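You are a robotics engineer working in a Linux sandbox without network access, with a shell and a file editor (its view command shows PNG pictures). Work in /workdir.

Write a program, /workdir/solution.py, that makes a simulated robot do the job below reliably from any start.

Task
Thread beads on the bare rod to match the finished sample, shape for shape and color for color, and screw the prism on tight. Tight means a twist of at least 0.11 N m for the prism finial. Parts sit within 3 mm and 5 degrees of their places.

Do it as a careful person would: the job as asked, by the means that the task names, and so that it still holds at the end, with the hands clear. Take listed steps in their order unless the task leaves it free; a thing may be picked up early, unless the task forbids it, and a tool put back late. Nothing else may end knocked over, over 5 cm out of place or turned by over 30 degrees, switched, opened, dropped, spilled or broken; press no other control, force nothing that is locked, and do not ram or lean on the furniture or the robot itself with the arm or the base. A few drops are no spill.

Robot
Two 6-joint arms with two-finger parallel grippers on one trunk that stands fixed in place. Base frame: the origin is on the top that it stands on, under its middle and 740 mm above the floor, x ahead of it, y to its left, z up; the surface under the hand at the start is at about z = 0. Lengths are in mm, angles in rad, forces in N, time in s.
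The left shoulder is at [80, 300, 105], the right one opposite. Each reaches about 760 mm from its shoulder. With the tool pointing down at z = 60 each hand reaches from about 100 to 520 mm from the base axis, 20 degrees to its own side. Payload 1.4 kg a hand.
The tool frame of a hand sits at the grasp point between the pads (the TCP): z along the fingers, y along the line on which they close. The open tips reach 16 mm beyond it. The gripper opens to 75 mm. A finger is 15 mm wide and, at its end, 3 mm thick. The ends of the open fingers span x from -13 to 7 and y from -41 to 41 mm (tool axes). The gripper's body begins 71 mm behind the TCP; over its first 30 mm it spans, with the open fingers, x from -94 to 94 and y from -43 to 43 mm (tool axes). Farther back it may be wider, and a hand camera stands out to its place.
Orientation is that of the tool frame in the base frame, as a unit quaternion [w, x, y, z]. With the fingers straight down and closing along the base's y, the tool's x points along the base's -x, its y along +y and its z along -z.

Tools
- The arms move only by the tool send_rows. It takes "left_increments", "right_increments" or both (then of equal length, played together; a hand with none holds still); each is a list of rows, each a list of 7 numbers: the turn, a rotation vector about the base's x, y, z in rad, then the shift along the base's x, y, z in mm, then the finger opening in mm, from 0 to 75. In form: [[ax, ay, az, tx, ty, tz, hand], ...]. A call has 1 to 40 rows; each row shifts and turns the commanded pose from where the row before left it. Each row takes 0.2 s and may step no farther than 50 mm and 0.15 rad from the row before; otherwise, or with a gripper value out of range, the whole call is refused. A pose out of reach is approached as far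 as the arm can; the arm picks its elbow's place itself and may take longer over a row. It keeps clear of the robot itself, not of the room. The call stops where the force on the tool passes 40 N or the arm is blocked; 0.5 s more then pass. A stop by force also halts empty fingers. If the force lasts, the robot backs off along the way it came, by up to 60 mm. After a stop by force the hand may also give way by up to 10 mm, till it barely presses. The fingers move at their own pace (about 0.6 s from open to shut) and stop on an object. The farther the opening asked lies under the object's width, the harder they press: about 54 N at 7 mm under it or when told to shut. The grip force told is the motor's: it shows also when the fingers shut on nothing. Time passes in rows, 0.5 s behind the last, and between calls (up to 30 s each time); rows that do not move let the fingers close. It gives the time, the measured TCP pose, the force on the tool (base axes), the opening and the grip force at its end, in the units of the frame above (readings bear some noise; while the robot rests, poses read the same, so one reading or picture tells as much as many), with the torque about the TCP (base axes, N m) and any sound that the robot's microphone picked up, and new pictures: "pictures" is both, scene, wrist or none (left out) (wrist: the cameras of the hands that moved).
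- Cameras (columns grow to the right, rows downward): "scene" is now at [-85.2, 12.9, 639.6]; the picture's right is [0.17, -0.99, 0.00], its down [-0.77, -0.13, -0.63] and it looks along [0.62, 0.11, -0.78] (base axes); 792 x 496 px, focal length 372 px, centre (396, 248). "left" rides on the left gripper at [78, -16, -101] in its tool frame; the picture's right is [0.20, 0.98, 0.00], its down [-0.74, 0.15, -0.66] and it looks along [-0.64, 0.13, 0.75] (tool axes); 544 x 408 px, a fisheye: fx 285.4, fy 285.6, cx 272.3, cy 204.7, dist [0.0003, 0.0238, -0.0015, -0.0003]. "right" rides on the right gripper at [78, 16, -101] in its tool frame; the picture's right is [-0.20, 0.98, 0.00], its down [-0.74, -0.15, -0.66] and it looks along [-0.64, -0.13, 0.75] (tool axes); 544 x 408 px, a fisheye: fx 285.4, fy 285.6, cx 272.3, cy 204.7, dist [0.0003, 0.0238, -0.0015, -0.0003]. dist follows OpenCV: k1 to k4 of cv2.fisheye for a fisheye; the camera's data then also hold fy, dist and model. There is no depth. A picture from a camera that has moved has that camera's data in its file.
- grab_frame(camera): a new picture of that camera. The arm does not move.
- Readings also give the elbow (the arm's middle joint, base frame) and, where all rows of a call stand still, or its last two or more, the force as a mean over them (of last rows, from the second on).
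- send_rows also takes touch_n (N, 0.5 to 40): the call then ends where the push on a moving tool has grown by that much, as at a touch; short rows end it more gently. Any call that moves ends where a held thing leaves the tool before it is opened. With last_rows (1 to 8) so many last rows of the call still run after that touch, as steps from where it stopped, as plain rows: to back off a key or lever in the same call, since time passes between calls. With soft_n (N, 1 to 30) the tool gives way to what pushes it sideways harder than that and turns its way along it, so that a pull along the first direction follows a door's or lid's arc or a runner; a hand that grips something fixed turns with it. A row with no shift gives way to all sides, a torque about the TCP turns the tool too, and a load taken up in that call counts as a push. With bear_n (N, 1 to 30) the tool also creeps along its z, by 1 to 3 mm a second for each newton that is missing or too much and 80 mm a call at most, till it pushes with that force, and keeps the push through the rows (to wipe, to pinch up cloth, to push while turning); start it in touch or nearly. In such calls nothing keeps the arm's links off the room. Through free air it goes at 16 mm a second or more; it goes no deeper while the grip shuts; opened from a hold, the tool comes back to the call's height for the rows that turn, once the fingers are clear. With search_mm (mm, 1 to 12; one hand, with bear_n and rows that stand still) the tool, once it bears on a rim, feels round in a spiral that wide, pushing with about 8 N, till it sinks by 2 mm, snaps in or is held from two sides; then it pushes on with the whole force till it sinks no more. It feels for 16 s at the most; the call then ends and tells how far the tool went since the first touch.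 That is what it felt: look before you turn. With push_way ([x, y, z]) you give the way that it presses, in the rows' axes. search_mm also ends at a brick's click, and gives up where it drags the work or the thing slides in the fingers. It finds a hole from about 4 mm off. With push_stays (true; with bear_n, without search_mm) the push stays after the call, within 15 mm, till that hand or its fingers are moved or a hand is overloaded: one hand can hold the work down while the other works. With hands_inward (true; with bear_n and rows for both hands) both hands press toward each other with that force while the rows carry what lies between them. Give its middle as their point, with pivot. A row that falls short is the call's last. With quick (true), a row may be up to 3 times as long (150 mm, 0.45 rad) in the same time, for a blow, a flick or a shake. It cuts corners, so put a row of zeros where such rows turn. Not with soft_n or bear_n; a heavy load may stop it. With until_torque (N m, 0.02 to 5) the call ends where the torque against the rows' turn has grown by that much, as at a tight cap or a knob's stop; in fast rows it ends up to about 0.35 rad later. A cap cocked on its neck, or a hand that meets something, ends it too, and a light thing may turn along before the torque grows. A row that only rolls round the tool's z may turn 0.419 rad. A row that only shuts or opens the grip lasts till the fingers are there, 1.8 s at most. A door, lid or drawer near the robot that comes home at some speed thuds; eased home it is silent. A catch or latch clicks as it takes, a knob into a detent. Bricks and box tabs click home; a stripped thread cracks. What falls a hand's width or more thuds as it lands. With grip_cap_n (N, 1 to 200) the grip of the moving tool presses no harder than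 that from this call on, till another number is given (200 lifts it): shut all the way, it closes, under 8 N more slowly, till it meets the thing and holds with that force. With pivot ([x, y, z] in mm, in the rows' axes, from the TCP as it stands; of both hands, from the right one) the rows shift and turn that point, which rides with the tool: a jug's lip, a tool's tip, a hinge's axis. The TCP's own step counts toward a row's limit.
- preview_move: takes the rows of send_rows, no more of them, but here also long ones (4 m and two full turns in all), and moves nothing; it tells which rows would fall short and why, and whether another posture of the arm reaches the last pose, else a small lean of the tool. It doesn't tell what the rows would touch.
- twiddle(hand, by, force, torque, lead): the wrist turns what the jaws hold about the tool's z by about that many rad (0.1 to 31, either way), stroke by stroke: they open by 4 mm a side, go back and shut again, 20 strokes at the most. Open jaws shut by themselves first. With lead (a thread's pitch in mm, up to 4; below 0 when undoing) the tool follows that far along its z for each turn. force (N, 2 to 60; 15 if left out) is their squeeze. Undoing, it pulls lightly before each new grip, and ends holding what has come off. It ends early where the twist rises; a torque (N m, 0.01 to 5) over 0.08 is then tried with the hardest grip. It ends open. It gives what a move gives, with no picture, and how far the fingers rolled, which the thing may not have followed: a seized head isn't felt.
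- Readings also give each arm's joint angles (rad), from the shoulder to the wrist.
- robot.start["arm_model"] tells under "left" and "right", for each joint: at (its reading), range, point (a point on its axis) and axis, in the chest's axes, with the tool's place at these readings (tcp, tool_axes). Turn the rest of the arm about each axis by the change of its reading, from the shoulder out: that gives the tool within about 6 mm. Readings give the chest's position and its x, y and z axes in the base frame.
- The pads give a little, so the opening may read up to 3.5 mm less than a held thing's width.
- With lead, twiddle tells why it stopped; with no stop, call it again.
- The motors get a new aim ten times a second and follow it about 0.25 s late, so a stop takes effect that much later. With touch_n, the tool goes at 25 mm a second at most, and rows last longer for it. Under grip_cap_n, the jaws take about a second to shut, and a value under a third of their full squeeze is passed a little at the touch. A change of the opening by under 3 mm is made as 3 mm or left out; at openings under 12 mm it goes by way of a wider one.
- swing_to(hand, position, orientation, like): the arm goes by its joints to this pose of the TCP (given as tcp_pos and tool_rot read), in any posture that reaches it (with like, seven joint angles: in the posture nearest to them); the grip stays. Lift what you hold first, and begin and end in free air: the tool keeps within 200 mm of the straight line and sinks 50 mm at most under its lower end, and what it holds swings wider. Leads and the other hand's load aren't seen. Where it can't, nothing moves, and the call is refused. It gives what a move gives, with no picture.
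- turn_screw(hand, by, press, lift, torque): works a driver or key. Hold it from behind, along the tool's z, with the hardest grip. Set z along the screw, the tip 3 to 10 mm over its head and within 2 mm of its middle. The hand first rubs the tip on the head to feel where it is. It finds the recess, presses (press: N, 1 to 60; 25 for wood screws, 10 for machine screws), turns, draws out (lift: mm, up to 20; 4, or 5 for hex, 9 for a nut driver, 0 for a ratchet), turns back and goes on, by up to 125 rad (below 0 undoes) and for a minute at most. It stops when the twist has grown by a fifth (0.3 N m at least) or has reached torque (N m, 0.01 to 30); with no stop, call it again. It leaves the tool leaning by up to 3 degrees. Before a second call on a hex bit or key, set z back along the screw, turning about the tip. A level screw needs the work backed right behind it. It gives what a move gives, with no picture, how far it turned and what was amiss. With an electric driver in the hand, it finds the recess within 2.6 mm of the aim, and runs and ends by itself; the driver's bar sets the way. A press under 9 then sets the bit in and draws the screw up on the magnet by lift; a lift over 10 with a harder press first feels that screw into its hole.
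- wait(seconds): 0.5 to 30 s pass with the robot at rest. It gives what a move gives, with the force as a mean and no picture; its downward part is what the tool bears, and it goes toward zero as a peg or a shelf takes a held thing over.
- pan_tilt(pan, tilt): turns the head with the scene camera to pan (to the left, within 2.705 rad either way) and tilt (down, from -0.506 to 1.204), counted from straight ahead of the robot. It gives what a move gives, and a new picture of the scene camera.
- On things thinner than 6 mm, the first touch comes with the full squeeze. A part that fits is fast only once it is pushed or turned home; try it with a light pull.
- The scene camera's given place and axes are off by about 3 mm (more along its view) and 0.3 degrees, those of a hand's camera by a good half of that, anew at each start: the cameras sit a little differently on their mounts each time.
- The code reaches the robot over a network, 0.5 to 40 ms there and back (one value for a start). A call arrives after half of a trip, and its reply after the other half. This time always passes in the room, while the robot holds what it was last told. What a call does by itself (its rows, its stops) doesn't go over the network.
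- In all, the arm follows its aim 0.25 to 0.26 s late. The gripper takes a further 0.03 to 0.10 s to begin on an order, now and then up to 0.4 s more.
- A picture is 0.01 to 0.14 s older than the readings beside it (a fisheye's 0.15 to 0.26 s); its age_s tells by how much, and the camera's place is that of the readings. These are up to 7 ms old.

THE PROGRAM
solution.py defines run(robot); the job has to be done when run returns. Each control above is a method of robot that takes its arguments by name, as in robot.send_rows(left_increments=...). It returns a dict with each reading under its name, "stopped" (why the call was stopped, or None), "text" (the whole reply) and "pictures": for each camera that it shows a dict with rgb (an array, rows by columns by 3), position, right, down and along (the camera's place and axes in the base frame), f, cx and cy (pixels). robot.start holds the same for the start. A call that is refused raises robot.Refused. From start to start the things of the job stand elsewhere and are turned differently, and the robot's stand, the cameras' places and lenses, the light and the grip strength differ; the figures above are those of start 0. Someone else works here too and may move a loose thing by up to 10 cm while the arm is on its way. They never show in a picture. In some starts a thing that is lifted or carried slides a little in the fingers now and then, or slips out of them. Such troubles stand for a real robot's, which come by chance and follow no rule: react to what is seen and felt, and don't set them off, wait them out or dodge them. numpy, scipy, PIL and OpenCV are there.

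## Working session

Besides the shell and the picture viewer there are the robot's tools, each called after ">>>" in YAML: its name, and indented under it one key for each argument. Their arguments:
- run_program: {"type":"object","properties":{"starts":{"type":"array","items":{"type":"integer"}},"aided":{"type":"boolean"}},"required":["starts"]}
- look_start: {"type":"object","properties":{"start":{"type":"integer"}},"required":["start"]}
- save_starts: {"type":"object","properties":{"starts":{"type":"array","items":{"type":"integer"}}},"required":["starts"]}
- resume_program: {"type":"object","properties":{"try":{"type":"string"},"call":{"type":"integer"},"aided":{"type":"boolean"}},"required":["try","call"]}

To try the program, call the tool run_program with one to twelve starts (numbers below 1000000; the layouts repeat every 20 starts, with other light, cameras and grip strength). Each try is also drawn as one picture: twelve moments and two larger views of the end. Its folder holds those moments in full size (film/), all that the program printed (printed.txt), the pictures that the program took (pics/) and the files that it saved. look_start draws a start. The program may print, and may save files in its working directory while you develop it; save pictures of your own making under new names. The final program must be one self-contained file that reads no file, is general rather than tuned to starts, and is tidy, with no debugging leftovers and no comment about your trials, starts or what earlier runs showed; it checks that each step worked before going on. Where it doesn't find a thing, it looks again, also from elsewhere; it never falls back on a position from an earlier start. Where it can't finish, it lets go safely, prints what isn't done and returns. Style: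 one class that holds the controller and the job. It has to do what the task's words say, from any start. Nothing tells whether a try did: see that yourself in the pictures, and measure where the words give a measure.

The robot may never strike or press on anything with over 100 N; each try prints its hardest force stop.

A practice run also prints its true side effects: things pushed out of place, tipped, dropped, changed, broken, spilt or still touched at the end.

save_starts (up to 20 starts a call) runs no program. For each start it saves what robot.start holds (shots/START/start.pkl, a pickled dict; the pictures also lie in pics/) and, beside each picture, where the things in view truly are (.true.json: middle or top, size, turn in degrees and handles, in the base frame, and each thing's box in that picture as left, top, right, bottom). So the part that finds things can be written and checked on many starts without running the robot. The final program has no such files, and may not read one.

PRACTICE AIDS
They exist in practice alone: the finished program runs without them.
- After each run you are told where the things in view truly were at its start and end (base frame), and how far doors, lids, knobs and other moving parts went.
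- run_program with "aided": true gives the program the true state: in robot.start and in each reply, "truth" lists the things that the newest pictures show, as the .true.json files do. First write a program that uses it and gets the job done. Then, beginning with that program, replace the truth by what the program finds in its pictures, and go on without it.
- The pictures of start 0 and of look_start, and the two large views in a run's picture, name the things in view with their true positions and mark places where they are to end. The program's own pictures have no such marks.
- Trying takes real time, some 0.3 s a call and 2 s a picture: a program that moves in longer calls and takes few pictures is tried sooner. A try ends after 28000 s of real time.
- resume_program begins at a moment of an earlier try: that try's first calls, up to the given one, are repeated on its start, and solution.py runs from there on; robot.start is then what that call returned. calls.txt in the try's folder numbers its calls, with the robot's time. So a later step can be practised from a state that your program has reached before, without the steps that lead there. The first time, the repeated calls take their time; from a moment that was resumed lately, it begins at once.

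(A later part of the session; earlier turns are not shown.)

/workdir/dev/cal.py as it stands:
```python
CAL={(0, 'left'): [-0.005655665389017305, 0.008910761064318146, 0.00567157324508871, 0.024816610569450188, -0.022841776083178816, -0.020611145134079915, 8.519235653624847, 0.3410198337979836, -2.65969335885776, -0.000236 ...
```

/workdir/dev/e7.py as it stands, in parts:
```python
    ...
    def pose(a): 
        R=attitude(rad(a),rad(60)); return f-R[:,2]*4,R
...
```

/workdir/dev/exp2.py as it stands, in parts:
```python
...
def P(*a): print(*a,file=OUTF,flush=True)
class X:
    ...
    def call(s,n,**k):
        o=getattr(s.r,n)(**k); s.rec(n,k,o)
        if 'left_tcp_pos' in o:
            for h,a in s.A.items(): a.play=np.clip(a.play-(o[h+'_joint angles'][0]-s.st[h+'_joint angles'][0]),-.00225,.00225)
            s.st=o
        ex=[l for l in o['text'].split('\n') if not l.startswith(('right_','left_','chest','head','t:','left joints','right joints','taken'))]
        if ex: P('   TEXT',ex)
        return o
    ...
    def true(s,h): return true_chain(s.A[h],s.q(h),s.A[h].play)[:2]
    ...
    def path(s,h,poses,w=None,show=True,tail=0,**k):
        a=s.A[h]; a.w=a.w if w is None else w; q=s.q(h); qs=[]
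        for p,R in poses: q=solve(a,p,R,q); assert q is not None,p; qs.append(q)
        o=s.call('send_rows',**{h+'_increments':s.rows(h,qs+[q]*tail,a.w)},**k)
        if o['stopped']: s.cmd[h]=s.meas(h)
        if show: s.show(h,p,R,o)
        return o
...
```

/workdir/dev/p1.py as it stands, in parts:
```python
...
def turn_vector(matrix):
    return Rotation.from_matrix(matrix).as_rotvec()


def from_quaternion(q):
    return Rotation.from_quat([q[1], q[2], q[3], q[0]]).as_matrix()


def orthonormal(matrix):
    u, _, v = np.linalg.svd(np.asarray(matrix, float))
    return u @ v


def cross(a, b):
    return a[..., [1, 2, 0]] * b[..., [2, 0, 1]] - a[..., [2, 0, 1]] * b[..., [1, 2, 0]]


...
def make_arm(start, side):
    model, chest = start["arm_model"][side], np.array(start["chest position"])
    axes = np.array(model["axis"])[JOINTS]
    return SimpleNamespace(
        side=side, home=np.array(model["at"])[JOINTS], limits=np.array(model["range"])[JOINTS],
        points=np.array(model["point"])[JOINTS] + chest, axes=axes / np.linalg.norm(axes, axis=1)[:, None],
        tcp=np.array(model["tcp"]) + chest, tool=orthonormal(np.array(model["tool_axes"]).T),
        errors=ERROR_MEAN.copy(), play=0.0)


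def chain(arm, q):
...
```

View /workdir/tmp/m.png

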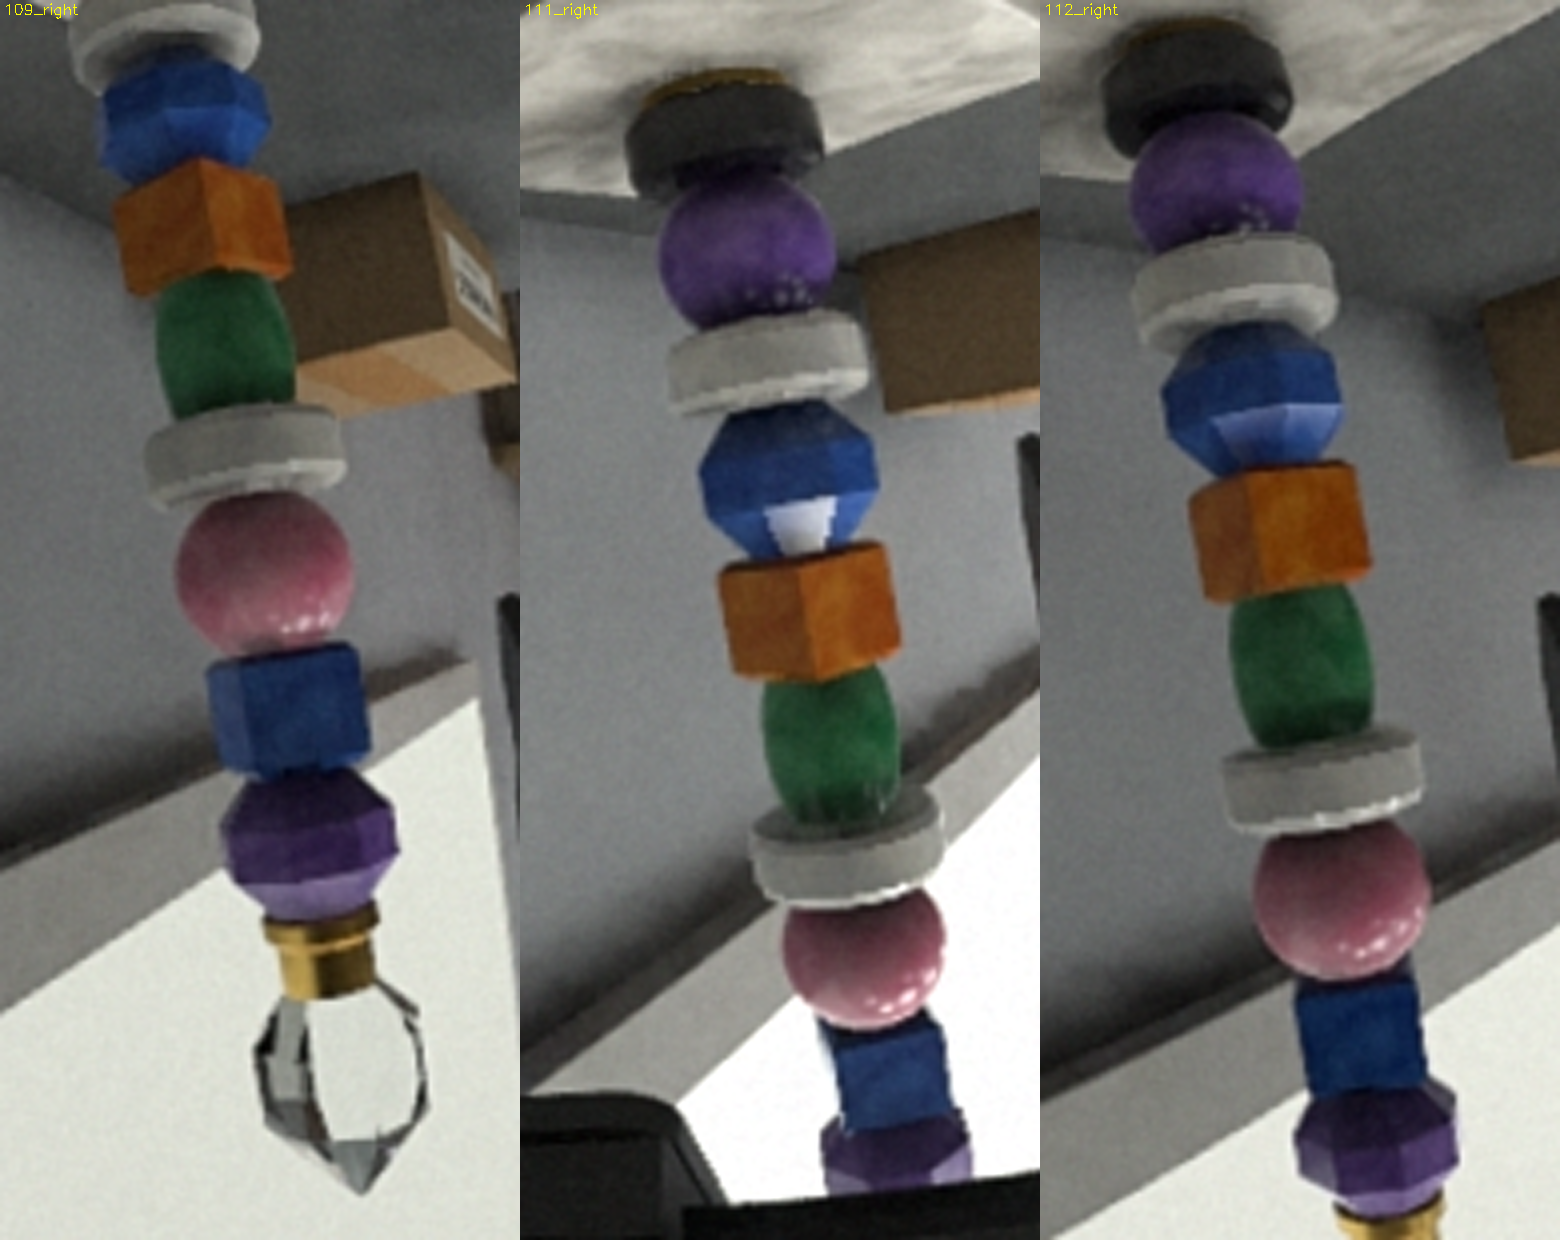

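View /workdir/tmp/m2.png

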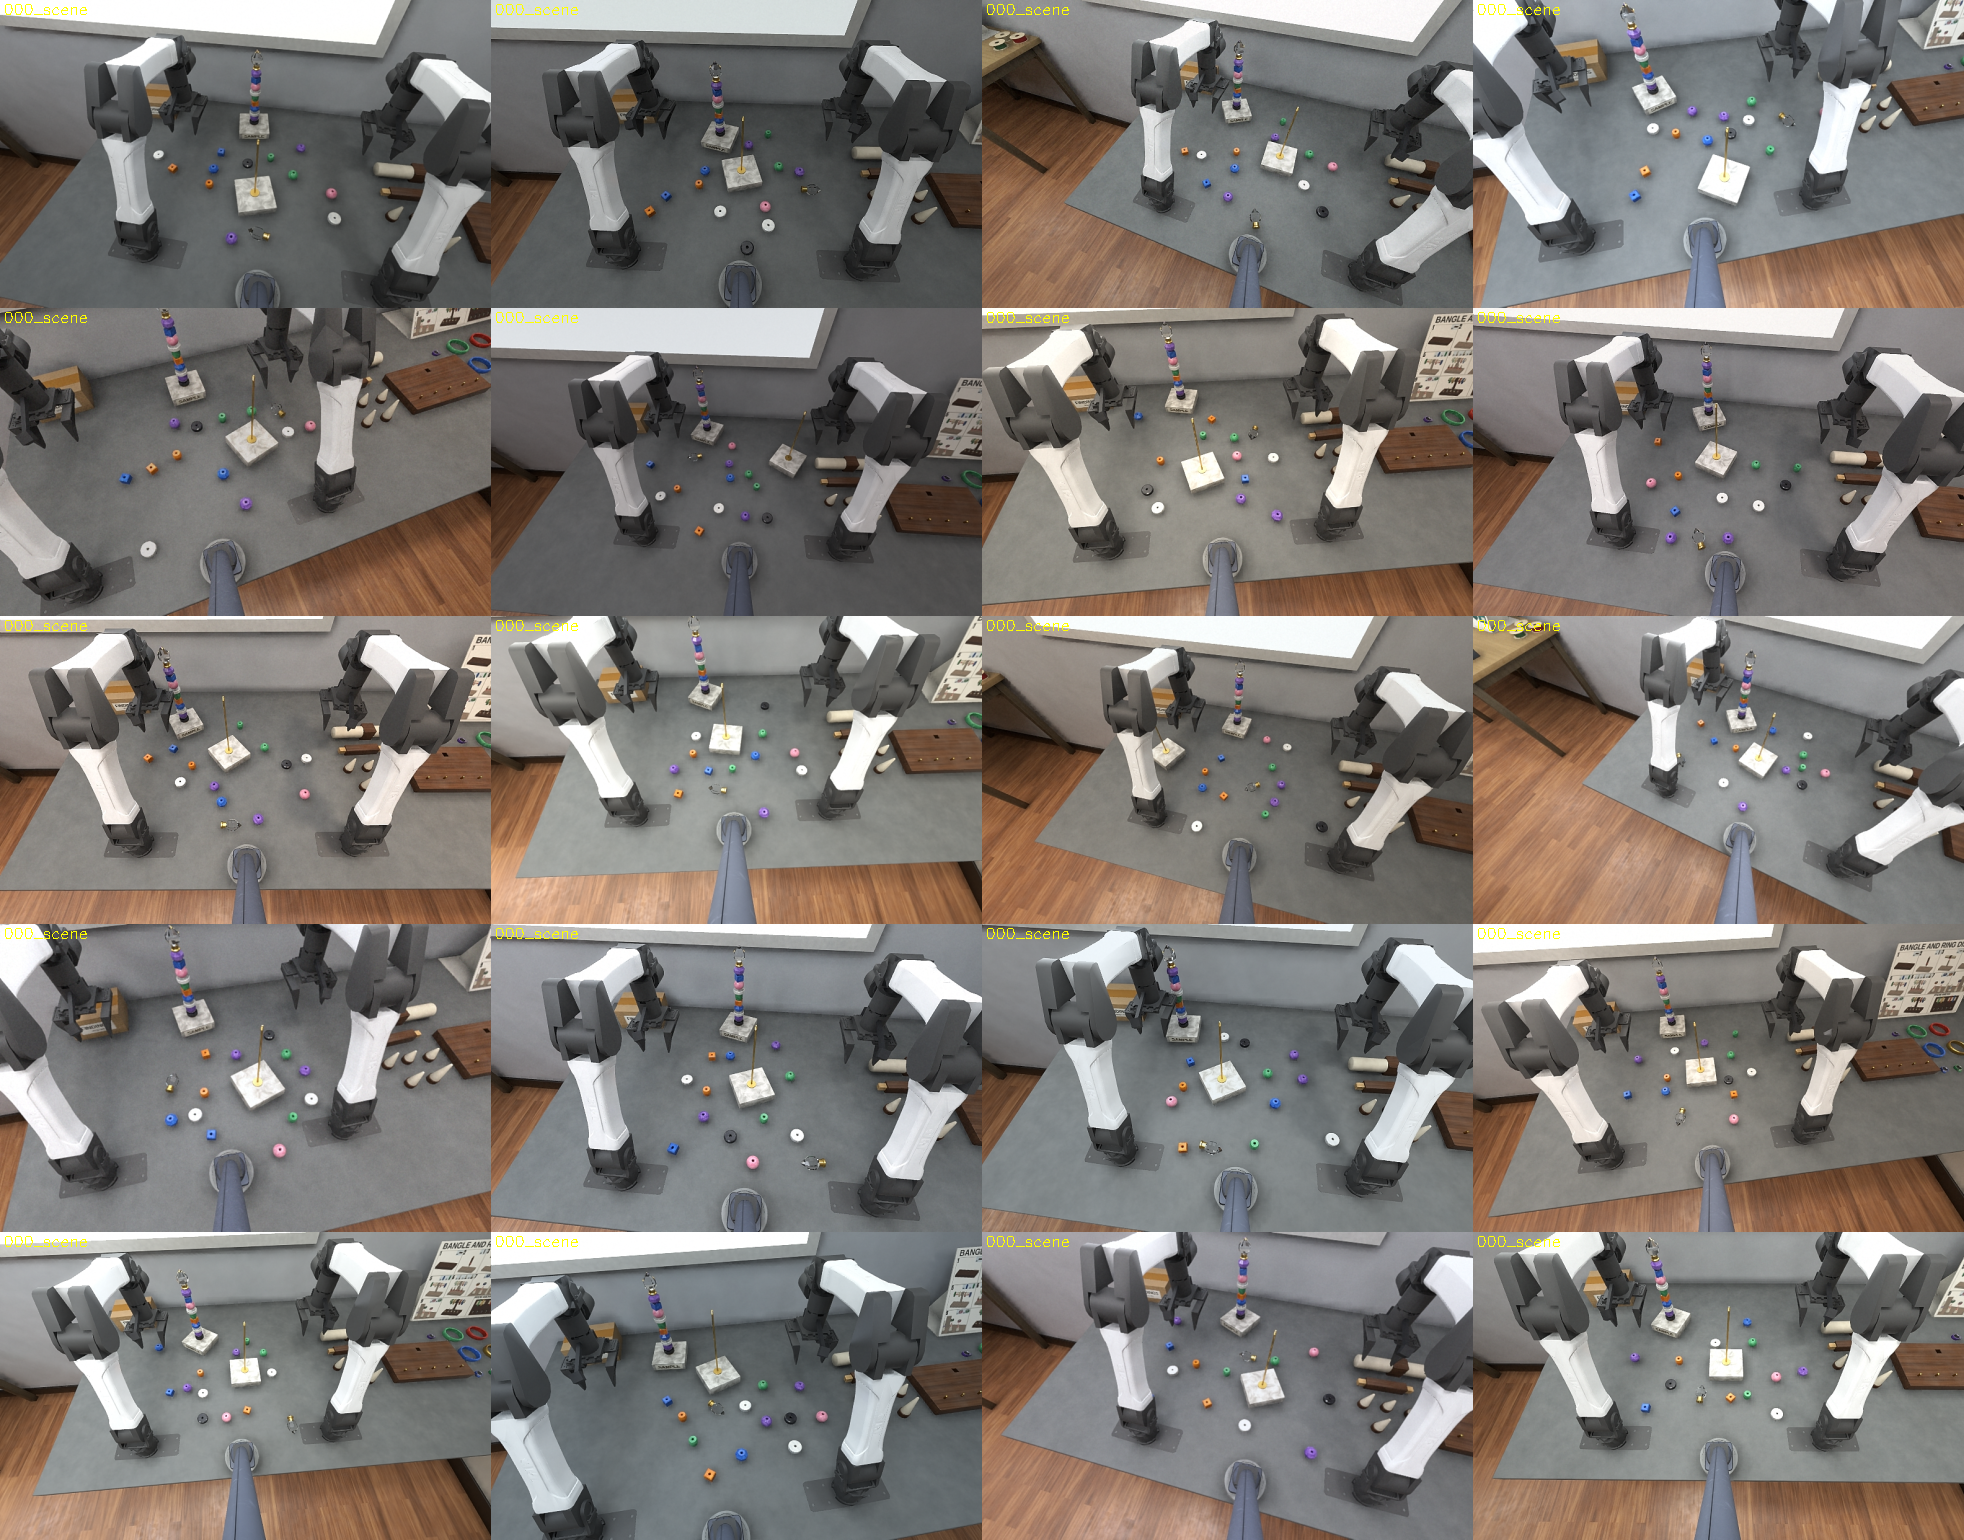

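```bash
cd /workdir; cat > tmp/a.py <<'E'
import sys;sys.path.insert(0,'dev')
from p1 import *
import pickle,json
np.set_printoptions(precision=3,suppress=True,linewidth=170)
st=pickle.load(open('shots/0/start.pkl','rb'))
print(st['arm_model']['left'])
for h in('left','right'):
    a=make_arm(st,h)
    for x in chain(a,np.array([0,0,0,0,np.pi/2,0])): print(x)
print({k:v for k,v in st['pictures']['left'].items() if k!='rgb'})
print({k:v for k,v in st['pictures']['scene'].items() if k!='rgb'})
M={}
for s in range(20):
    st=pickle.load(open(f'shots/{s}/start.pkl','rb'))
    for h in('left','right'):
        pic=st['pictures'][h];R=from_quaternion(st[h+'_tool_rot']);p=np.array(st[h+'_tcp_pos'])
        M.setdefault(h,[]).append(np.r_[R.T@(pic['position']-p),turn_vector(R.T@orthonormal(np.array([pic['right'],pic['down'],pic['along']]).T))])
    T={}
    for c in('left','right','scene'):
        j=json.load(open(f'shots/{s}/pics/000_{c}.true.json'))
        for t in (j if isinstance(j,list) else j['things']): T[t['name']]=t
    if s==0: print(T['prism finial'],T['marble foot'],list(T))
    g=lambda n:(T[n].get('centre') or T[n].get('middle'))[:2]+[T[n].get('yaw')] if n in T else None
    print(s,st['left_tcp_pos'],st['head pan, tilt'],round(st['pictures']['scene']['f']),st['pictures']['scene']['position'],'foot',g('marble foot'),'prism',g('prism finial'),sum('bead' in n for n in T))
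for h in M: print(np.mean(M[h],0),np.std(M[h],0))
E
python3 tmp/a.py
```

```text
{'at': [0.00681, 0.43878, 0.0, 1.32366, 1.39365, 1.56504, 0.0075], 'range': [[-2.58309, 3.01942], [-1.53589, 2.05949], [0.0, 0.0], [0.03491, 3.05433], [-1.53589, 1.53589], [0.03491, 3.10669], [-2.05949, 2.05949]], 'point': [[60.0, 300.0, -40.9], [80.0, 299.8, 0.0], [80.0, 299.8, 0.0], [192.2, 299.1, 239.0], [444.1, 297.3, 251.2], [482.5, 297.1, 176.7], [442.5, 297.2, 142.0]], 'axis': [[0.0, 0.0, -1.0], [0.0069, 1.0, 0.0], [0.0, 0.0, 0.0], [0.0069, 1.0, 0.0], [0.0069, 1.0, 0.0], [0.9999, -0.0069, -0.0145], [0.0145, 0.0057, 0.9999]], 'slides': [False, False, False, False, False, False, False], 'tcp': [396.6, 296.4, 11.6], 'tool_axes': [[-0.9999, -0.0007, 0.0145], [-0.0008, 1.0, -0.0057], [-0.0145, -0.0057, -0.9999]]}
[ 64.196 300.01  854.266]
[[ 1.  0. -0.]
 [-0.  1. -0.]
 [ 0.  0.  1.]]
[[ 60.1   300.     64.1  ]
 [ 80.101 299.936 105.   ]
 [ 80.139 300.01  369.027]
 [ 20.181 299.954 613.998]
 [-19.296 300.022 687.933]
 [ 20.197 300.046 723.21 ]]
[[ 0.  0. -1.]
 [ 0.  1.  0.]
 [ 0.  1. -0.]
 [ 0.  1. -0.]
 [-1.  0.  0.]
 [ 0.  0. -1.]]
[  64.203 -299.991  854.324]
[[ 1.  0.  0.]
 [-0.  1.  0.]
 [-0. -0.  1.]]
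[[  60.1   -300.      64.1  ]
 [  80.101 -299.947  105.   ]
 [  80.127 -299.989  369.053]
 [  20.164 -299.924  614.073]
 [ -19.255 -299.997  688.032]
 [  20.195 -299.995  723.306]]
[[ 0.  0.  1.]
 [ 0.  1.  0.]
 [ 0.  1.  0.]
 [ 0.  1. -0.]
 [ 1. -0. -0.]
 [ 0.  0.  1.]]
{'position': array([320. , 279.6, 219.1]), 'right': array([-0.204,  0.979, -0.003]), 'down': array([0.748, 0.157, 0.645]), 'along': array([ 0.632,  0.13 , -0.764]), 'f': 285.4, 'cx': 272.3, 'cy': 204.7, 'fy': 285.6, 'dist': array([ 0.   ,  0.024, -0.002, -0.   ]), 'model': 'fisheye', 'age_s': 0.198}
{'position': array([-85.2,  12.9, 639.6]), 'right': array([ 0.17 , -0.985,  0.   ]), 'down': array([-0.767, -0.132, -0.628]), 'along': array([ 0.619,  0.107, -0.778]), 'f': 372.3, 'cx': 396.0, 'cy': 248.0, 'age_s': 0.025}
{'name': 'prism finial', 'centre': [144.0, 17.0, 17.0], 'size': [34.0, 34.0, 60.0], 'yaw': -102.0, 'tilt': 90, 'foot_top_z': [0.0, 34.0], 'box': [400, 365, 436, 390]} {'name': 'marble foot', 'centre': [257.0, 44.0, 132.0], 'size': [110.0, 110.0, 264.0], 'yaw': -72.0, 'tilt': 0, 'foot_top_z': [0.0, 264.0], 'box': [378, 225, 447, 350]} ['marble foot', 'flat onyx bead', 'round amethyst bead', 'flat moonstone bead', 'faceted lapis bead', 'cube amber bead', 'barrel jade bead', 'round rose quartz bead', 'cube lapis bead', 'faceted amethyst bead', 'prism finial', 'square post', 'medium ring cone', 'bangle bar', 'barrel amber bead']
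0 [396.4, 296.3, 116.6] [0.171, 0.892] 372 [-85.2  12.9 639.6] foot [257.0, 44.0, -72.0] prism [144.0, 17.0, -102.0] 10
1 [397.4, 296.4, 106.4] [0.045, 0.911] 361 [-85.1   3.4 638.2] foot [320.0, 7.0, 105.0] prism [269.0, -212.0, 91.0] 11
2 [397.4, 296.7, 123.9] [0.346, 0.974] 326 [-93.   24.1 633.7] foot [345.0, -16.0, -90.0] prism [108.0, 6.0, -160.0] 10
3 [396.8, 296.0, 115.9] [-0.18, 1.068] 388 [-95.8 -11.7 627.2] foot [148.0, -76.0, -122.0] prism [307.0, -310.0, 31.0] 10
4 [397.2, 296.9, 117.1] [-0.349, 1.051] 408 [-97.5 -22.7 628.4] foot [290.0, -175.0, 107.0] prism [382.0, -298.0, -167.0] 11
5 [396.6, 296.7, 116.0] [0.068, 0.939] 304 [-86.8   5.  636.2] foot [378.0, -172.0, 58.0] prism [370.0, 206.0, -75.0] 10
6 [398.3, 296.6, 117.6] [-0.082, 1.0] 352 [-90.6  -5.7 631.8] foot [267.0, 48.0, -73.0] prism [415.0, -138.0, -24.0] 10
7 [398.5, 296.3, 110.3] [0.126, 0.951] 349 [-87.9   9.1 635.3] foot [356.0, 71.0, 160.0] prism [80.0, 83.0, -152.0] 9
8 [396.6, 296.4, 125.1] [0.002, 0.997] 342 [-90.2   0.2 632. ] foot [373.0, 61.0, 127.0] prism [111.0, 45.0, 89.0] 10
9 [396.9, 296.6, 116.6] [-0.033, 1.108] 316 [-97.6  -2.1 624.6] foot [330.0, 19.0, 82.0] prism [134.0, 51.0, -102.0] 11
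10 [395.3, 296.7, 116.3] [0.229, 0.984] 298 [-91.1  16.  632.9] foot [323.0, 370.0, -25.0] prism [245.0, -1.0, -53.0] 10
11 [396.7, 296.3, 119.2] [0.424, 1.077] 298 [-101.1   26.6  626.7] foot [304.0, 40.0, 76.0] prism [178.0, 312.0, 47.0] 10
12 [396.6, 296.9, 116.7] [-0.195, 1.058] 402 [-95.3 -12.8 627.9] foot [217.0, -109.0, 109.0] prism [273.0, 124.0, 161.0] 10
13 [397.1, 296.6, 114.9] [0.094, 0.929] 394 [-86.4   7.  637. ] foot [347.0, 4.0, -68.0] prism [130.0, -163.0, -85.0] 11
14 [396.7, 297.0, 117.0] [0.119, 0.972] 380 [-89.1   8.5 633.7] foot [303.0, 72.0, 122.0] prism [97.0, 73.0, 80.0] 9
15 [396.0, 296.5, 120.4] [-0.122, 0.997] 314 [-90.6  -8.5 632. ] foot [332.0, 10.0, -90.0] prism [158.0, 92.0, -17.0] 11
16 [397.4, 296.3, 109.1] [-0.075, 1.052] 302 [-94.   -5.  628.2] foot [310.0, -33.0, -89.0] prism [87.0, -174.0, 3.0] 10
17 [397.1, 296.6, 117.0] [-0.145, 0.897] 402 [-85.1 -10.9 639.3] foot [468.0, -30.0, 111.0] prism [335.0, -14.0, 38.0] 11
18 [395.3, 296.8, 116.1] [0.26, 1.026] 360 [-94.3  17.5 629.9] foot [284.0, 7.0, -63.0] prism [398.0, 78.0, -96.0] 9
19 [396.6, 296.7, 116.6] [0.012, 1.082] 347 [-95.7   0.7 626.3] foot [305.0, -22.0, -90.0] prism [197.0, 58.0, 175.0] 10
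[  78.027  -17.216 -101.263   -0.6     -0.488    1.303] [0.13  0.19  0.157 0.001 0.001 0.001]
[  78.01    16.319 -101.029   -0.515   -0.633    1.689] [0.177 0.165 0.157 0.002 0.001 0.001]
```

```bash
mkdir -p /workdir/src && cd /workdir/src && cat > a_geometry.py <<'E'
"""Threads beads on a bare rod to match a finished sample and screws the prism finial on tight.

Lengths are in mm, angles in rad. A thing's own z runs along its hole.
"""
from types import SimpleNamespace

import cv2
import numpy as np
from scipy.optimize import linear_sum_assignment
from scipy.spatial.transform import Rotation

# ---------------------------------------------------------------- geometry

UP = np.array([0.0, 0.0, 1.0])
LEVEL = np.array([1.0, 1.0, 0.0])
DEG = np.pi / 180


def norm(v):
    return np.linalg.norm(v, axis=-1)


def unit(v):
    return v / (norm(v)[..., None] + 1e-12)


def wrap(angle, period=2 * np.pi):
    return (angle + period / 2) % period - period / 2


def bearing(v):
    return np.arctan2(v[..., 1], v[..., 0])


def apply(R, v):
    return (R @ np.asarray(v, float)[..., None])[..., 0]


def inverse(R):
    return np.swapaxes(R, -1, -2)


def turn(vector):
    vector = np.array(vector, float)
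    return Rotation.from_rotvec(vector.reshape(-1, 3)).as_matrix().reshape(*vector.shape, 3)


def turn_vector(R):
    return Rotation.from_matrix(np.array(R).reshape(-1, 3, 3)).as_rotvec().reshape(R.shape[:-1])


def yawed(angle):
    return turn(np.multiply.outer(angle, UP))


def pitched(angle):
    return turn(np.multiply.outer(angle, [0, 1, 0]))


def attitude(heading, lean):
    """Tool axes with level jaws: lean 0 points down, a positive lean points out along the heading."""
    return yawed(heading) @ pitched(np.pi - lean)


def combinations(*values):
    return [grid.ravel() for grid in np.meshgrid(*values, indexing="ij")]


def interpolate(at, along, values):
    return np.stack([np.interp(at, along, column) for column in values.T], -1)


# ---------------------------------------------------------------- the arms

AXES = np.eye(3)[[2, 1, 1, 1, 0, 2]]
LINKS = np.array([[20, 0, 105], [0, 0, 264], [-60, 0, 245], [0, 0, 74], [0, 0, 0], [44, 0, 166.3]])
READINGS = [0, 1, 3, 4, 5, 6]
UPRIGHT_READING = np.array([0, 0, 0, 0, np.pi / 2, 0])
BACKLASH = 0.00225

# What parts an arm's true pose from its readings: joint offsets (6), shift (3) and tilt (2) of its base,
# shift (3) and turn (3) of its camera on the mount, and sag under its own weight (7).
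ERROR_MEAN = np.r_[np.zeros(17), 0.0005, 0.002, 0.005, 0.01, 0.003, 0.002, 0.001]
ERROR_SPREAD = np.r_[0.015, 0.02, 0.025, 0.05, 0.04, 0.09, 10, 5, 5, 0.008, 0.018, 2, 2, 2, 0.003, 0.003, 0.003,
                     0.0004, 0.0015, 0.002, 0.005, 0.002, 0.001, 0.002]
HEAD_ERROR_SPREAD = np.array([3, 3, 5, 0.005, 0.005, 0.005])


def picture_pose(picture):
    u, _, v = np.linalg.svd(np.array([picture["right"], picture["down"], picture["along"]], float).T)
    return np.array(picture["position"], float), u @ v


def tool_reading(reply, side):
    w, x, y, z = reply[side + "_tool_rot"]
    return np.array(reply[side + "_tcp_pos"], float), Rotation.from_quat([x, y, z, w]).as_matrix()


def make_arm(start, side):
    model = start["arm_model"][side]
    mirror = np.sign(model["axis"][0][2])
    signs = np.array([mirror, 1, 1, 1, mirror, mirror])
    limits = np.sort(signs * (np.array(model["range"])[READINGS].T - UPRIGHT_READING), axis=0)
    p, R = tool_reading(start, side)
    eye, axes = picture_pose(start["pictures"][side])
    return SimpleNamespace(
        side=side, signs=signs, base=LEVEL * np.add(model["point"][0], start["chest position"]),
        low=np.maximum(limits[0] + 0.04, [-1.9, -1.0, 0.45, -2, -1.35, -3]),
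        high=np.minimum(limits[1] - 0.04, [1.9, 2, 2.7, 2, 1.35, 3]),
        eye=R.T @ (eye - p), eye_axes=R.T @ axes, errors=ERROR_MEAN.copy(),
        q=np.zeros(6), play=0.0, aim=(p, R), opening=75.0, width=75.0, load=None)


def chain(arm, q):
    """The points of the joints and the TCP, the joints' axes and the tool's axes, as the robot reads them."""
    turns = turn(q[..., None] * AXES)
    R, points, axes = np.eye(3), [arm.base + 0 * q[..., :3]], []
    for i in range(6):
        R = R @ turns[..., i, :, :]
        axes.append(R @ AXES[i])
        points.append(points[-1] + R @ LINKS[i])
    return np.stack(points, -2), np.stack(axes, -2), R


def sag(arm, q):
    points, axes, R = chain(arm, q)
    middles = np.concatenate([(points[..., 1:4, :] + points[..., 2:5, :]) / 2,
                              points[..., 6:, :] + (R @ [-44, 0, -113])[..., None, :]], -2)
    weights = np.array([13.7, 9.8, 4.5, 9.8]) * (np.arange(6)[:, None] <= [1, 2, 3, 5])
    torque = np.cross(weights @ middles - weights.sum(1)[:, None] * points[..., :6, :], axes)[..., 2] / 1000
    torque[..., 5] = np.cross(R[..., 0], axes[..., 5, :])[..., 2]
    e = arm.errors
    return torque * np.r_[0, e[17:21], e[23]] + np.tanh(torque / 0.1) * np.r_[0, 0, 0, e[21:23], 0]


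def true_chain(arm, q, play=0.0):
    e = arm.errors
    points, _, R = chain(arm, q + e[:6] + sag(arm, q) + np.multiply.outer(play, np.eye(6)[0]))
    tilt = turn([e[9], e[10], 0])
    return (points - arm.base) @ tilt.T + arm.base + e[6:9], tilt @ R


def true_pose(arm, q, play=0.0):
    points, R = true_chain(arm, q, play)
    return points[..., 6, :], R


def eye_pose(arm, q, play=0.0):
    p, R = true_pose(arm, q, play)
    return p + R @ (arm.eye + arm.errors[11:14]), R @ turn(arm.errors[14:17]) @ arm.eye_axes


def ideal_joints(arm, p, R):
    wrist = p - R @ LINKS[5] - arm.base
    swing = bearing(wrist)
    M = yawed(-swing) @ R
    pitch = np.arctan2(-M[..., 2, 2], M[..., 0, 2]) + np.pi / 2
    out = norm(wrist[..., :2]) - LINKS[0, 0] - LINKS[3, 2] * np.sin(pitch)
    up = wrist[..., 2] - LINKS[0, 2] - LINKS[3, 2] * np.cos(pitch)
    upper, fore = norm(LINKS[1:3])
    bend = np.arccos(np.clip((out ** 2 + up ** 2 - upper ** 2 - fore ** 2) / (2 * upper * fore), -1, 1))
    shoulder = np.arctan2(out, up) - np.arctan2(fore * np.sin(bend), upper + fore * np.cos(bend))
    elbow = bend - np.arctan2(LINKS[2, 0], LINKS[2, 2])
    return np.stack([swing, shoulder, elbow, pitch - shoulder - elbow, -np.arcsin(np.clip(M[..., 1, 2], -1, 1)),
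                     np.arctan2(M[..., 1, 0], M[..., 1, 1])], -1)


def solve(arm, p, R):
    """The readings at which the tool truly has this pose."""
    ideal = ideal_joints(arm, p, R)
    q = ideal - arm.errors[:6]
    for _ in range(4):
        q = q + wrap(ideal - ideal_joints(arm, *true_pose(arm, q)))
    return q


def slack(arm, q):
    """How far the joints are from their nearest limit."""
    return np.minimum(q - arm.low, arm.high - q).min(-1)


def read_joints(arm, reply):
    """The joint readings, sharpened by the finer reading of the TCP."""
    q = arm.signs * (np.array(reply[arm.side + "_joint angles"])[READINGS] - UPRIGHT_READING)
    points, axes, _ = chain(arm, q)
    J = np.cross(axes, points[6] - points[:6])
    return q + J @ np.linalg.solve(J.T @ J + 250 ** 2 * np.eye(3), tool_reading(reply, arm.side)[0] - points[6])


E
cat > b_outline.py <<'E'
# ---------------------------------------------------------------- the things and their outlines in pictures

def lathe(profile, sides=32):
    radius, z = np.array(profile, float).T
    return apply(yawed(np.arange(sides) * 2 * np.pi / sides)[:, None], np.c_[radius, 0 * z, z]).reshape(-1, 3)


def bead_shape(half, sides=32):
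    return SimpleNamespace(vertices=lathe(half + [(r, -z) for r, z in half], sides), sides=sides,
                           height=2 * half[-1][1], width=2 * half[0][0] * np.cos(np.pi / sides))


SHAPES = {
    "flat": bead_shape([(17, 4.5), (16.2, 6.2), (14.5, 7)]),
    "round": bead_shape([(np.sqrt(225 - z * z), z) for z in (0, 3, 5.8, 8.4, 10.7, 12.6, 14)]),
    "faceted": bead_shape([(15.5, 4.5), (8, 13)], 8),
    "cube": bead_shape([(15.3, 11)], 4),
    "barrel": bead_shape([(12, 0), (11.6, 4.5), (10.3, 9), (8.5, 13)]),
}
HUES = {"amber": 26, "brass": 43, "green": 140, "blue": 218, "violet": 268, "pink": 340}
FOOT_HALF, FOOT_TOP, SEAT, ROD_TOP = 55, 32, 36, 264
FOOT = lathe([(FOOT_HALF * np.sqrt(2), 0), (FOOT_HALF * np.sqrt(2), FOOT_TOP)], 4) @ yawed(np.pi / 4)
NUT = lathe([(10, -30), (10, -26), (8, -16)])
OPPONENT = np.array([[1, 1, 1], [2, -1, -1], [0, np.sqrt(3), -np.sqrt(3)]], np.float32).T / 3


def make_view(picture):
    """A picture as lightness and two colour channels, rid of its colour cast, with its camera."""
    rgb = cv2.GaussianBlur(np.asarray(picture["rgb"], np.float32), (0, 0), 0.7)
    pixels = rgb[::4, ::4].reshape(-1, 3)
    grey = pixels[(np.ptp(pixels, axis=1) < 0.25 * pixels.max(1)) & (pixels.min(1) > 35) & (pixels.max(1) < 240)]
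    cast = np.median(grey / grey.mean(1, keepdims=True), axis=0) if len(grey) else 1
    p, R = picture_pose(picture)
    angles = np.linspace(0, np.pi, 1000)
    radii = angles * np.polyval([*picture["dist"][::-1], 1], np.minimum(angles, 1.4) ** 2) if "dist" in picture else None
    return SimpleNamespace(image=(rgb / cast) @ OPPONENT, p=p, R=R, angles=angles, radii=radii,
                           f=np.array([picture["f"], picture.get("fy", picture["f"])]),
                           centre=np.array([picture["cx"], picture["cy"]]))


def project(view, points):
    local = ((points - view.p)[..., None, :] @ view.R)[..., 0, :]
    if view.radii is None:
        return local[..., :2] / np.maximum(local[..., 2:], 1) * view.f + view.centre
    radius = np.interp(np.arctan2(norm(local[..., :2]), local[..., 2]), view.angles, view.radii)
    return unit(local[..., :2]) * radius[..., None] * view.f + view.centre


def ray(view, pixel):
    flat = (pixel - view.centre) / view.f
    angle = np.arctan(norm(flat)) if view.radii is None else np.interp(norm(flat), view.radii, view.angles)
    return view.R @ np.r_[unit(flat) * np.sin(angle), np.cos(angle)]


def in_frame(view, points, border=8):
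    pixels = project(view, points)
    return ((pixels > border) & (pixels < np.array(view.image.shape[1::-1]) - border)).all(-1)


def sample(view, pixels):
    grid = np.float32(pixels).reshape(-1, pixels.shape[-2], 2)
    return cv2.remap(view.image, grid, None, cv2.INTER_LINEAR, borderMode=cv2.BORDER_REPLICATE).reshape(
        *pixels.shape[:-1], 3)


def outline(view, vertices, count=64):
    """Points on the edge that a convex body shows to the camera, their pixels and the outward normals there."""
    pixels = project(view, vertices)
    ring = cv2.convexHull(np.float32(pixels), returnPoints=False)[:, 0]
    ring = np.r_[ring, ring[0]]
    along = np.r_[0, np.cumsum(norm(np.diff(pixels[ring], axis=0)))]
    points = interpolate((np.arange(count) + [[0.5], [0.51]]) * along[-1] / count, along, vertices[ring])
    here, ahead = project(view, points)
    return points[0], here, unit(ahead - here) @ [[0, -1], [1, 0]]


def contrast(view, colour, pixels, normals):
    """How much these pixels look like the edge of a thing of this colour."""
    step = sample(view, pixels - normals) - sample(view, pixels + normals)
    if colour in HUES:
        return step @ np.float32([0, np.cos(HUES[colour] * DEG), np.sin(HUES[colour] * DEG)])
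    return {"white": step[..., 0], "black": -step[..., 0]}.get(colour, norm(step))


def best_shift(view, colour, pixels, normals, reach):
    steps = np.arange(-np.ceil(reach), np.ceil(reach) + 1)
    shifts = np.stack(combinations(steps, steps), -1)
    strength = np.log1p(np.maximum(contrast(view, colour, pixels + shifts[:, None], normals), 0) / 3).mean(1)
    return shifts[np.argmax(strength * (1 - 0.1 * (norm(shifts) / (reach + 1)) ** 2))]


def find_edges(view, colour, pixels, normals):
    """For each pixel: how far along its normal the nearest edge lies, and how much to trust that."""
    offsets = np.arange(-3, 3.1, 0.5)
    profile = contrast(view, colour, pixels[:, None] + offsets[:, None] * normals[:, None], normals[:, None])
    peak = np.clip(np.argmax(profile * np.exp(-offsets ** 2 / 18), axis=1), 2, len(offsets) - 3)
    before, top, after = (profile[np.arange(len(peak)), peak + k] for k in (-2, 0, 2))
    between = np.clip((after - before) / np.maximum(2 * (2 * top - before - after), 1e-3), -1, 1)
    return offsets[peak] + between, np.clip((top - 1.5) / max(3, 0.4 * np.median(top)), 0, 1)


def fit(views, parts, p, R, spread, reach=0.0, keep=None):
    """Moves a body of convex (vertices, colour) parts till its outline lies on the edges in the views.

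    spread is the doubt in its shift and turn, reach how far off it is sought, and keep picks the points of the
    outline that count. The result's match runs from 0 to 1; its score tells like shapes apart.
    """
    change, swell, spread = np.zeros(7), 0.4, np.r_[spread, 0.4] + 1e-4
    for stage in range(0 if reach else 1, 6):
        at, axes, rows = p + change[:3], turn(change[3:6]) @ R, []
        for view in views:
            for vertices, colour in parts:
                points, pixels, normals = outline(view, at + vertices @ axes.T)
                if keep is not None:
                    points, pixels, normals = (x[keep((points - at) @ axes)] for x in (points, pixels, normals))
                if stage:
                    miss, trust = find_edges(view, colour, pixels + change[6] * normals, normals)
                else:
                    miss = normals @ best_shift(view, colour, pixels, normals, reach * view.f[0] / norm(at - view.p))
                    trust = np.ones(len(miss))
                slope = ((project(view, points + 0.1 * np.eye(3)[:, None]) - pixels) * normals).sum(-1).T / 0.1
                rows.append(np.c_[slope, np.cross(points - at, slope), np.ones(len(miss)), miss, trust])
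        rows = np.vstack(rows)
        J, miss, trust = rows[:, :7], rows[:, 7], rows[:, 8]
        weight = 2 * trust / (1 + (miss / (np.inf, 2, 1, 0.6, 0.6, 0.6)[stage]) ** 2)
        step = np.linalg.solve(J.T * weight @ J + np.diag(spread ** -2), J.T @ (weight * miss) - change / spread ** 2)
        change, miss = change + step, miss - J @ step
    return SimpleNamespace(p=p + change[:3], R=turn(change[3:6]) @ R,
                           match=np.mean(trust * np.exp(-miss ** 2)) * np.exp(-(change[6] / 1.5) ** 4),
                           score=np.mean(trust / (1 + (miss / 0.4) ** 2)) - 0.1 * change[6] ** 2, swell=change[6])


E
sed -i 's/change, swell, spread = np.zeros(7), 0.4, np.r_/change, spread = np.zeros(7), np.r_/' b_outline.py
cat > ../dev/load.py <<'E'
import glob,pickle,json,sys,time,os
for _f in sorted(glob.glob('/workdir/src/[a-y]_*.py')): exec(compile(open(_f).read(),_f,'exec'))
np.set_printoptions(precision=2,suppress=True,linewidth=190)
def readpic(path):
    j=json.load(open(path+'.json')); j['rgb']=cv2.imread(path+'.png')[...,::-1].copy(); return j
def truth_of(s):
    T=[]
    for c in('scene','left','right'):
        j=json.load(open(f'/workdir/shots/{s}/pics/000_{c}.true.json'))
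        for t in (j if isinstance(j,list) else j['things']):
            if not any(t['name']==u['name'] and t['centre']==u['centre'] for u in T): T.append(t)
    return T
def to_bgr(view): return np.clip(view.image@np.linalg.inv(OPPONENT),0,255).astype(np.uint8)[...,::-1].copy()
def crop(view,p,half_mm=28,size=240,draw=(),text='',gain=1):
    c=project(view,p); h=half_mm*view.f[0]/norm(p-view.p); k=size/2/h
    im=cv2.warpAffine(to_bgr(view),np.float32([[k,0,size/2-k*c[0]],[0,k,size/2-k*c[1]]]),(size,size),flags=cv2.INTER_CUBIC)
    im=np.clip(im*float(gain),0,255).astype(np.uint8)
    for i,V in enumerate(draw):
        for u in outline(view,V,40)[1]: cv2.circle(im,tuple(np.round((u-c)*k+size/2).astype(int).tolist()),1,[(0,255,255),(0,0,255),(0,255,0),(255,255,0)][i%4],-1)
    for i,l in enumerate(text.split('\n')): cv2.putText(im,l,(2,12+13*i),0,.4,(255,255,255),1)
    return im
def sheet(ims,cols,path='/workdir/tmp/m.png'):
    ims=list(ims); ims+=[0*ims[0]]*(-len(ims)%cols); cv2.imwrite(path,np.vstack([np.hstack(ims[i:i+cols]) for i in range(0,len(ims),cols)]))
E
cd /workdir; cat > tmp/a.py <<'E'
exec(open('dev/load.py').read())
st=pickle.load(open('shots/0/start.pkl','rb'))
L=pickle.load(open('runs/004_start0/log.pkl','rb'))
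for h in('left','right'):
    a=make_arm(st,h); E=[]
    print(a.low,a.high,a.base)
    for n,k,o in L:
        if h+'_tcp_pos' in o:
            q=read_joints(a,o); P,A,R=chain(a,q); p,Rr=tool_reading(o,h)
            E.append(np.r_[P[6]-p,1e3*turn_vector(R@Rr.T),1e3*(ideal_joints(a,P[6],R)-q)])
    print(np.abs(E).max(0))
    a.errors=ERROR_MEAN+ERROR_SPREAD*np.random.randn(24)
    Q=np.random.uniform(a.low,a.high,(2000,6)); p,R=true_pose(a,Q); t=time.time(); q=solve(a,p,R); print(time.time()-t)
    ok=slack(a,q)>0; print(ok.mean(),np.percentile(norm(true_pose(a,q)[0]-p)[ok],[50,90,99,100]))
print(readpic('runs/014_start0/pics/109_right').keys())
E
python3 tmp/a.py
```

```text
[-1.9  -1.    0.45 -1.5  -1.35 -2.02] [1.9  2.   2.7  1.5  1.35 2.02] [ 60.1 300.    0. ]
[0.24 0.18 0.17 2.42 2.37 2.42 0.   0.   0.   0.   0.   0.  ]
0.03457951545715332
0.8605 [0.   0.   1.09 4.8 ]
[-1.9  -1.    0.45 -1.5  -1.35 -2.02] [1.9  2.   2.7  1.5  1.35 2.02] [  60.1 -300.     0. ]
[0.22 0.21 0.17 2.32 2.5  2.17 0.   0.   0.   0.   0.   0.  ]
0.03455686569213867
0.8385 [ 0.    0.19  5.95 77.56]
dict_keys(['position', 'right', 'down', 'along', 'f', 'cx', 'cy', 'fy', 'dist', 'model', 'age_s', 'rgb'])
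```

```bash
cd /workdir; python3 - <<'E'
s=open('src/a_geometry.py').read()
s=s.replace('''    """How far the joints are from their nearest limit."""
    return np.minimum(q - arm.low, arm.high - q).min(-1)
''','''    """How far the joints are from a limit, or the wrist from the first joint's axis; below 0 is out of reach."""
    pitch = np.cumsum(q[..., 1:4], -1)
    wrist = np.sin(pitch) @ LINKS[1:4, 2] + np.cos(pitch) @ LINKS[1:4, 0]
    return np.minimum(np.minimum(q - arm.low, arm.high - q).min(-1), (wrist - 70) / 200)
''')
open('src/a_geometry.py','w').write(s)
E
cat >> dev/load.py <<'E'
exec(open('/workdir/dev/cal.py').read())
def cal_arm(s,h):
    a=make_arm(pickle.load(open(f'/workdir/shots/{s}/start.pkl','rb')),h); e=np.array(CAL[s,h]); e[:6]*=a.signs
    e[6:9]-=np.cross([e[9],e[10],0],[0,0,64]); a.errors=e; return a
E
cat > tmp/a.py <<'E'
exec(open('dev/load.py').read())
from scipy.optimize import minimize
L=pickle.load(open('runs/014_start0/log.pkl','rb')); a=cal_arm(0,'right')
V=[]
names=iter(['109','111','112'])
for i,(n,k,o) in enumerate(L):
    if i and n=='send_rows' and o.get('pictures'):
        v=make_view(readpic(f'runs/014_start0/pics/{next(names)}_right')); v.p,v.R=eye_pose(a,read_joints(a,o)); V.append(v)
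ST=[('flat','black'),('round','violet'),('flat','white'),('faceted','blue'),('cube','amber'),('barrel','green'),('flat','white'),('round','pink'),('cube','blue'),('faceted','violet')]
z=36; ims=[]; items={}
for sh,c in ST:
    S=SHAPES[sh]; p=np.array([553,89,z+S.height/2]); z+=S.height
    vs=[v for v in V if in_frame(v,p,20) and project(v,p)[1]<295]
    r=max((fit(vs,[(S.vertices,c)],p,yawed(y),[10,10,10,0,0,.3],8) for y in np.arange(0,2*np.pi/S.sides,.2)),key=lambda r:r.score)
    print(sh,c,p,r.p,round(r.match,2),round(r.score,2),round(r.swell,2),np.degrees(bearing(r.R[:,0])).round(),[norm(v.p-p).round() for v in vs])
    items.setdefault(sh,[]).extend((v,c,r) for v in vs)
    for v in vs:
        r1=fit([v],[(S.vertices,c)],r.p,r.R,[1,1,1,0,0,.1]); ims.append(crop(v,r1.p,22,300,[r1.p+S.vertices@r1.R.T],f'{r1.match:.2f} {r1.score:.2f} {r1.swell:.2f}'))
sheet(ims,6); pickle.dump(items,open('tmp/items.pkl','wb'))
E
python3 tmp/a.py
```

```text
flat black [553.  89.  43.] [553.24  90.83  40.25] 0.37 0.22 1.07 -0.0 [np.float64(213.0), np.float64(228.0)]
round violet [553.  89.  64.] [552.47  89.99  63.58] 0.49 0.33 0.96 -2.0 [np.float64(208.0), np.float64(219.0)]
flat white [553.  89.  85.] [551.    90.11  84.31] 0.46 0.3 -0.5 4.0 [np.float64(204.0), np.float64(211.0)]
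faceted blue [553.  89. 105.] [552.21  90.01 105.  ] 0.64 0.44 0.62 31.0 [np.float64(228.0), np.float64(203.0), np.float64(206.0)]
cube amber [553.  89. 129.] [552.37  90.52 128.87] 0.48 0.28 -0.78 62.0 [np.float64(218.0), np.float64(205.0), np.float64(203.0)]
barrel green [553.  89. 153.] [551.73  89.67 152.56] 0.59 0.41 0.7 -6.0 [np.float64(211.0), np.float64(209.0), np.float64(202.0)]
flat white [553.  89. 173.] [548.85  87.62 172.34] 0.31 0.18 -0.77 27.0 [np.float64(207.0), np.float64(214.0), np.float64(203.0)]
round pink [553.  89. 194.] [551.75  89.83 193.75] 0.48 0.42 1.19 -3.0 [np.float64(205.0), np.float64(221.0), np.float64(207.0)]
cube blue [553.  89. 219.] [552.17  90.33 217.97] 0.54 0.38 -0.42 6.0 [np.float64(206.0), np.float64(214.0)]
faceted violet [553.  89. 243.] [551.69  90.18 242.59] 0.64 0.47 0.7 -5.0 [np.float64(209.0), np.float64(223.0)]
```

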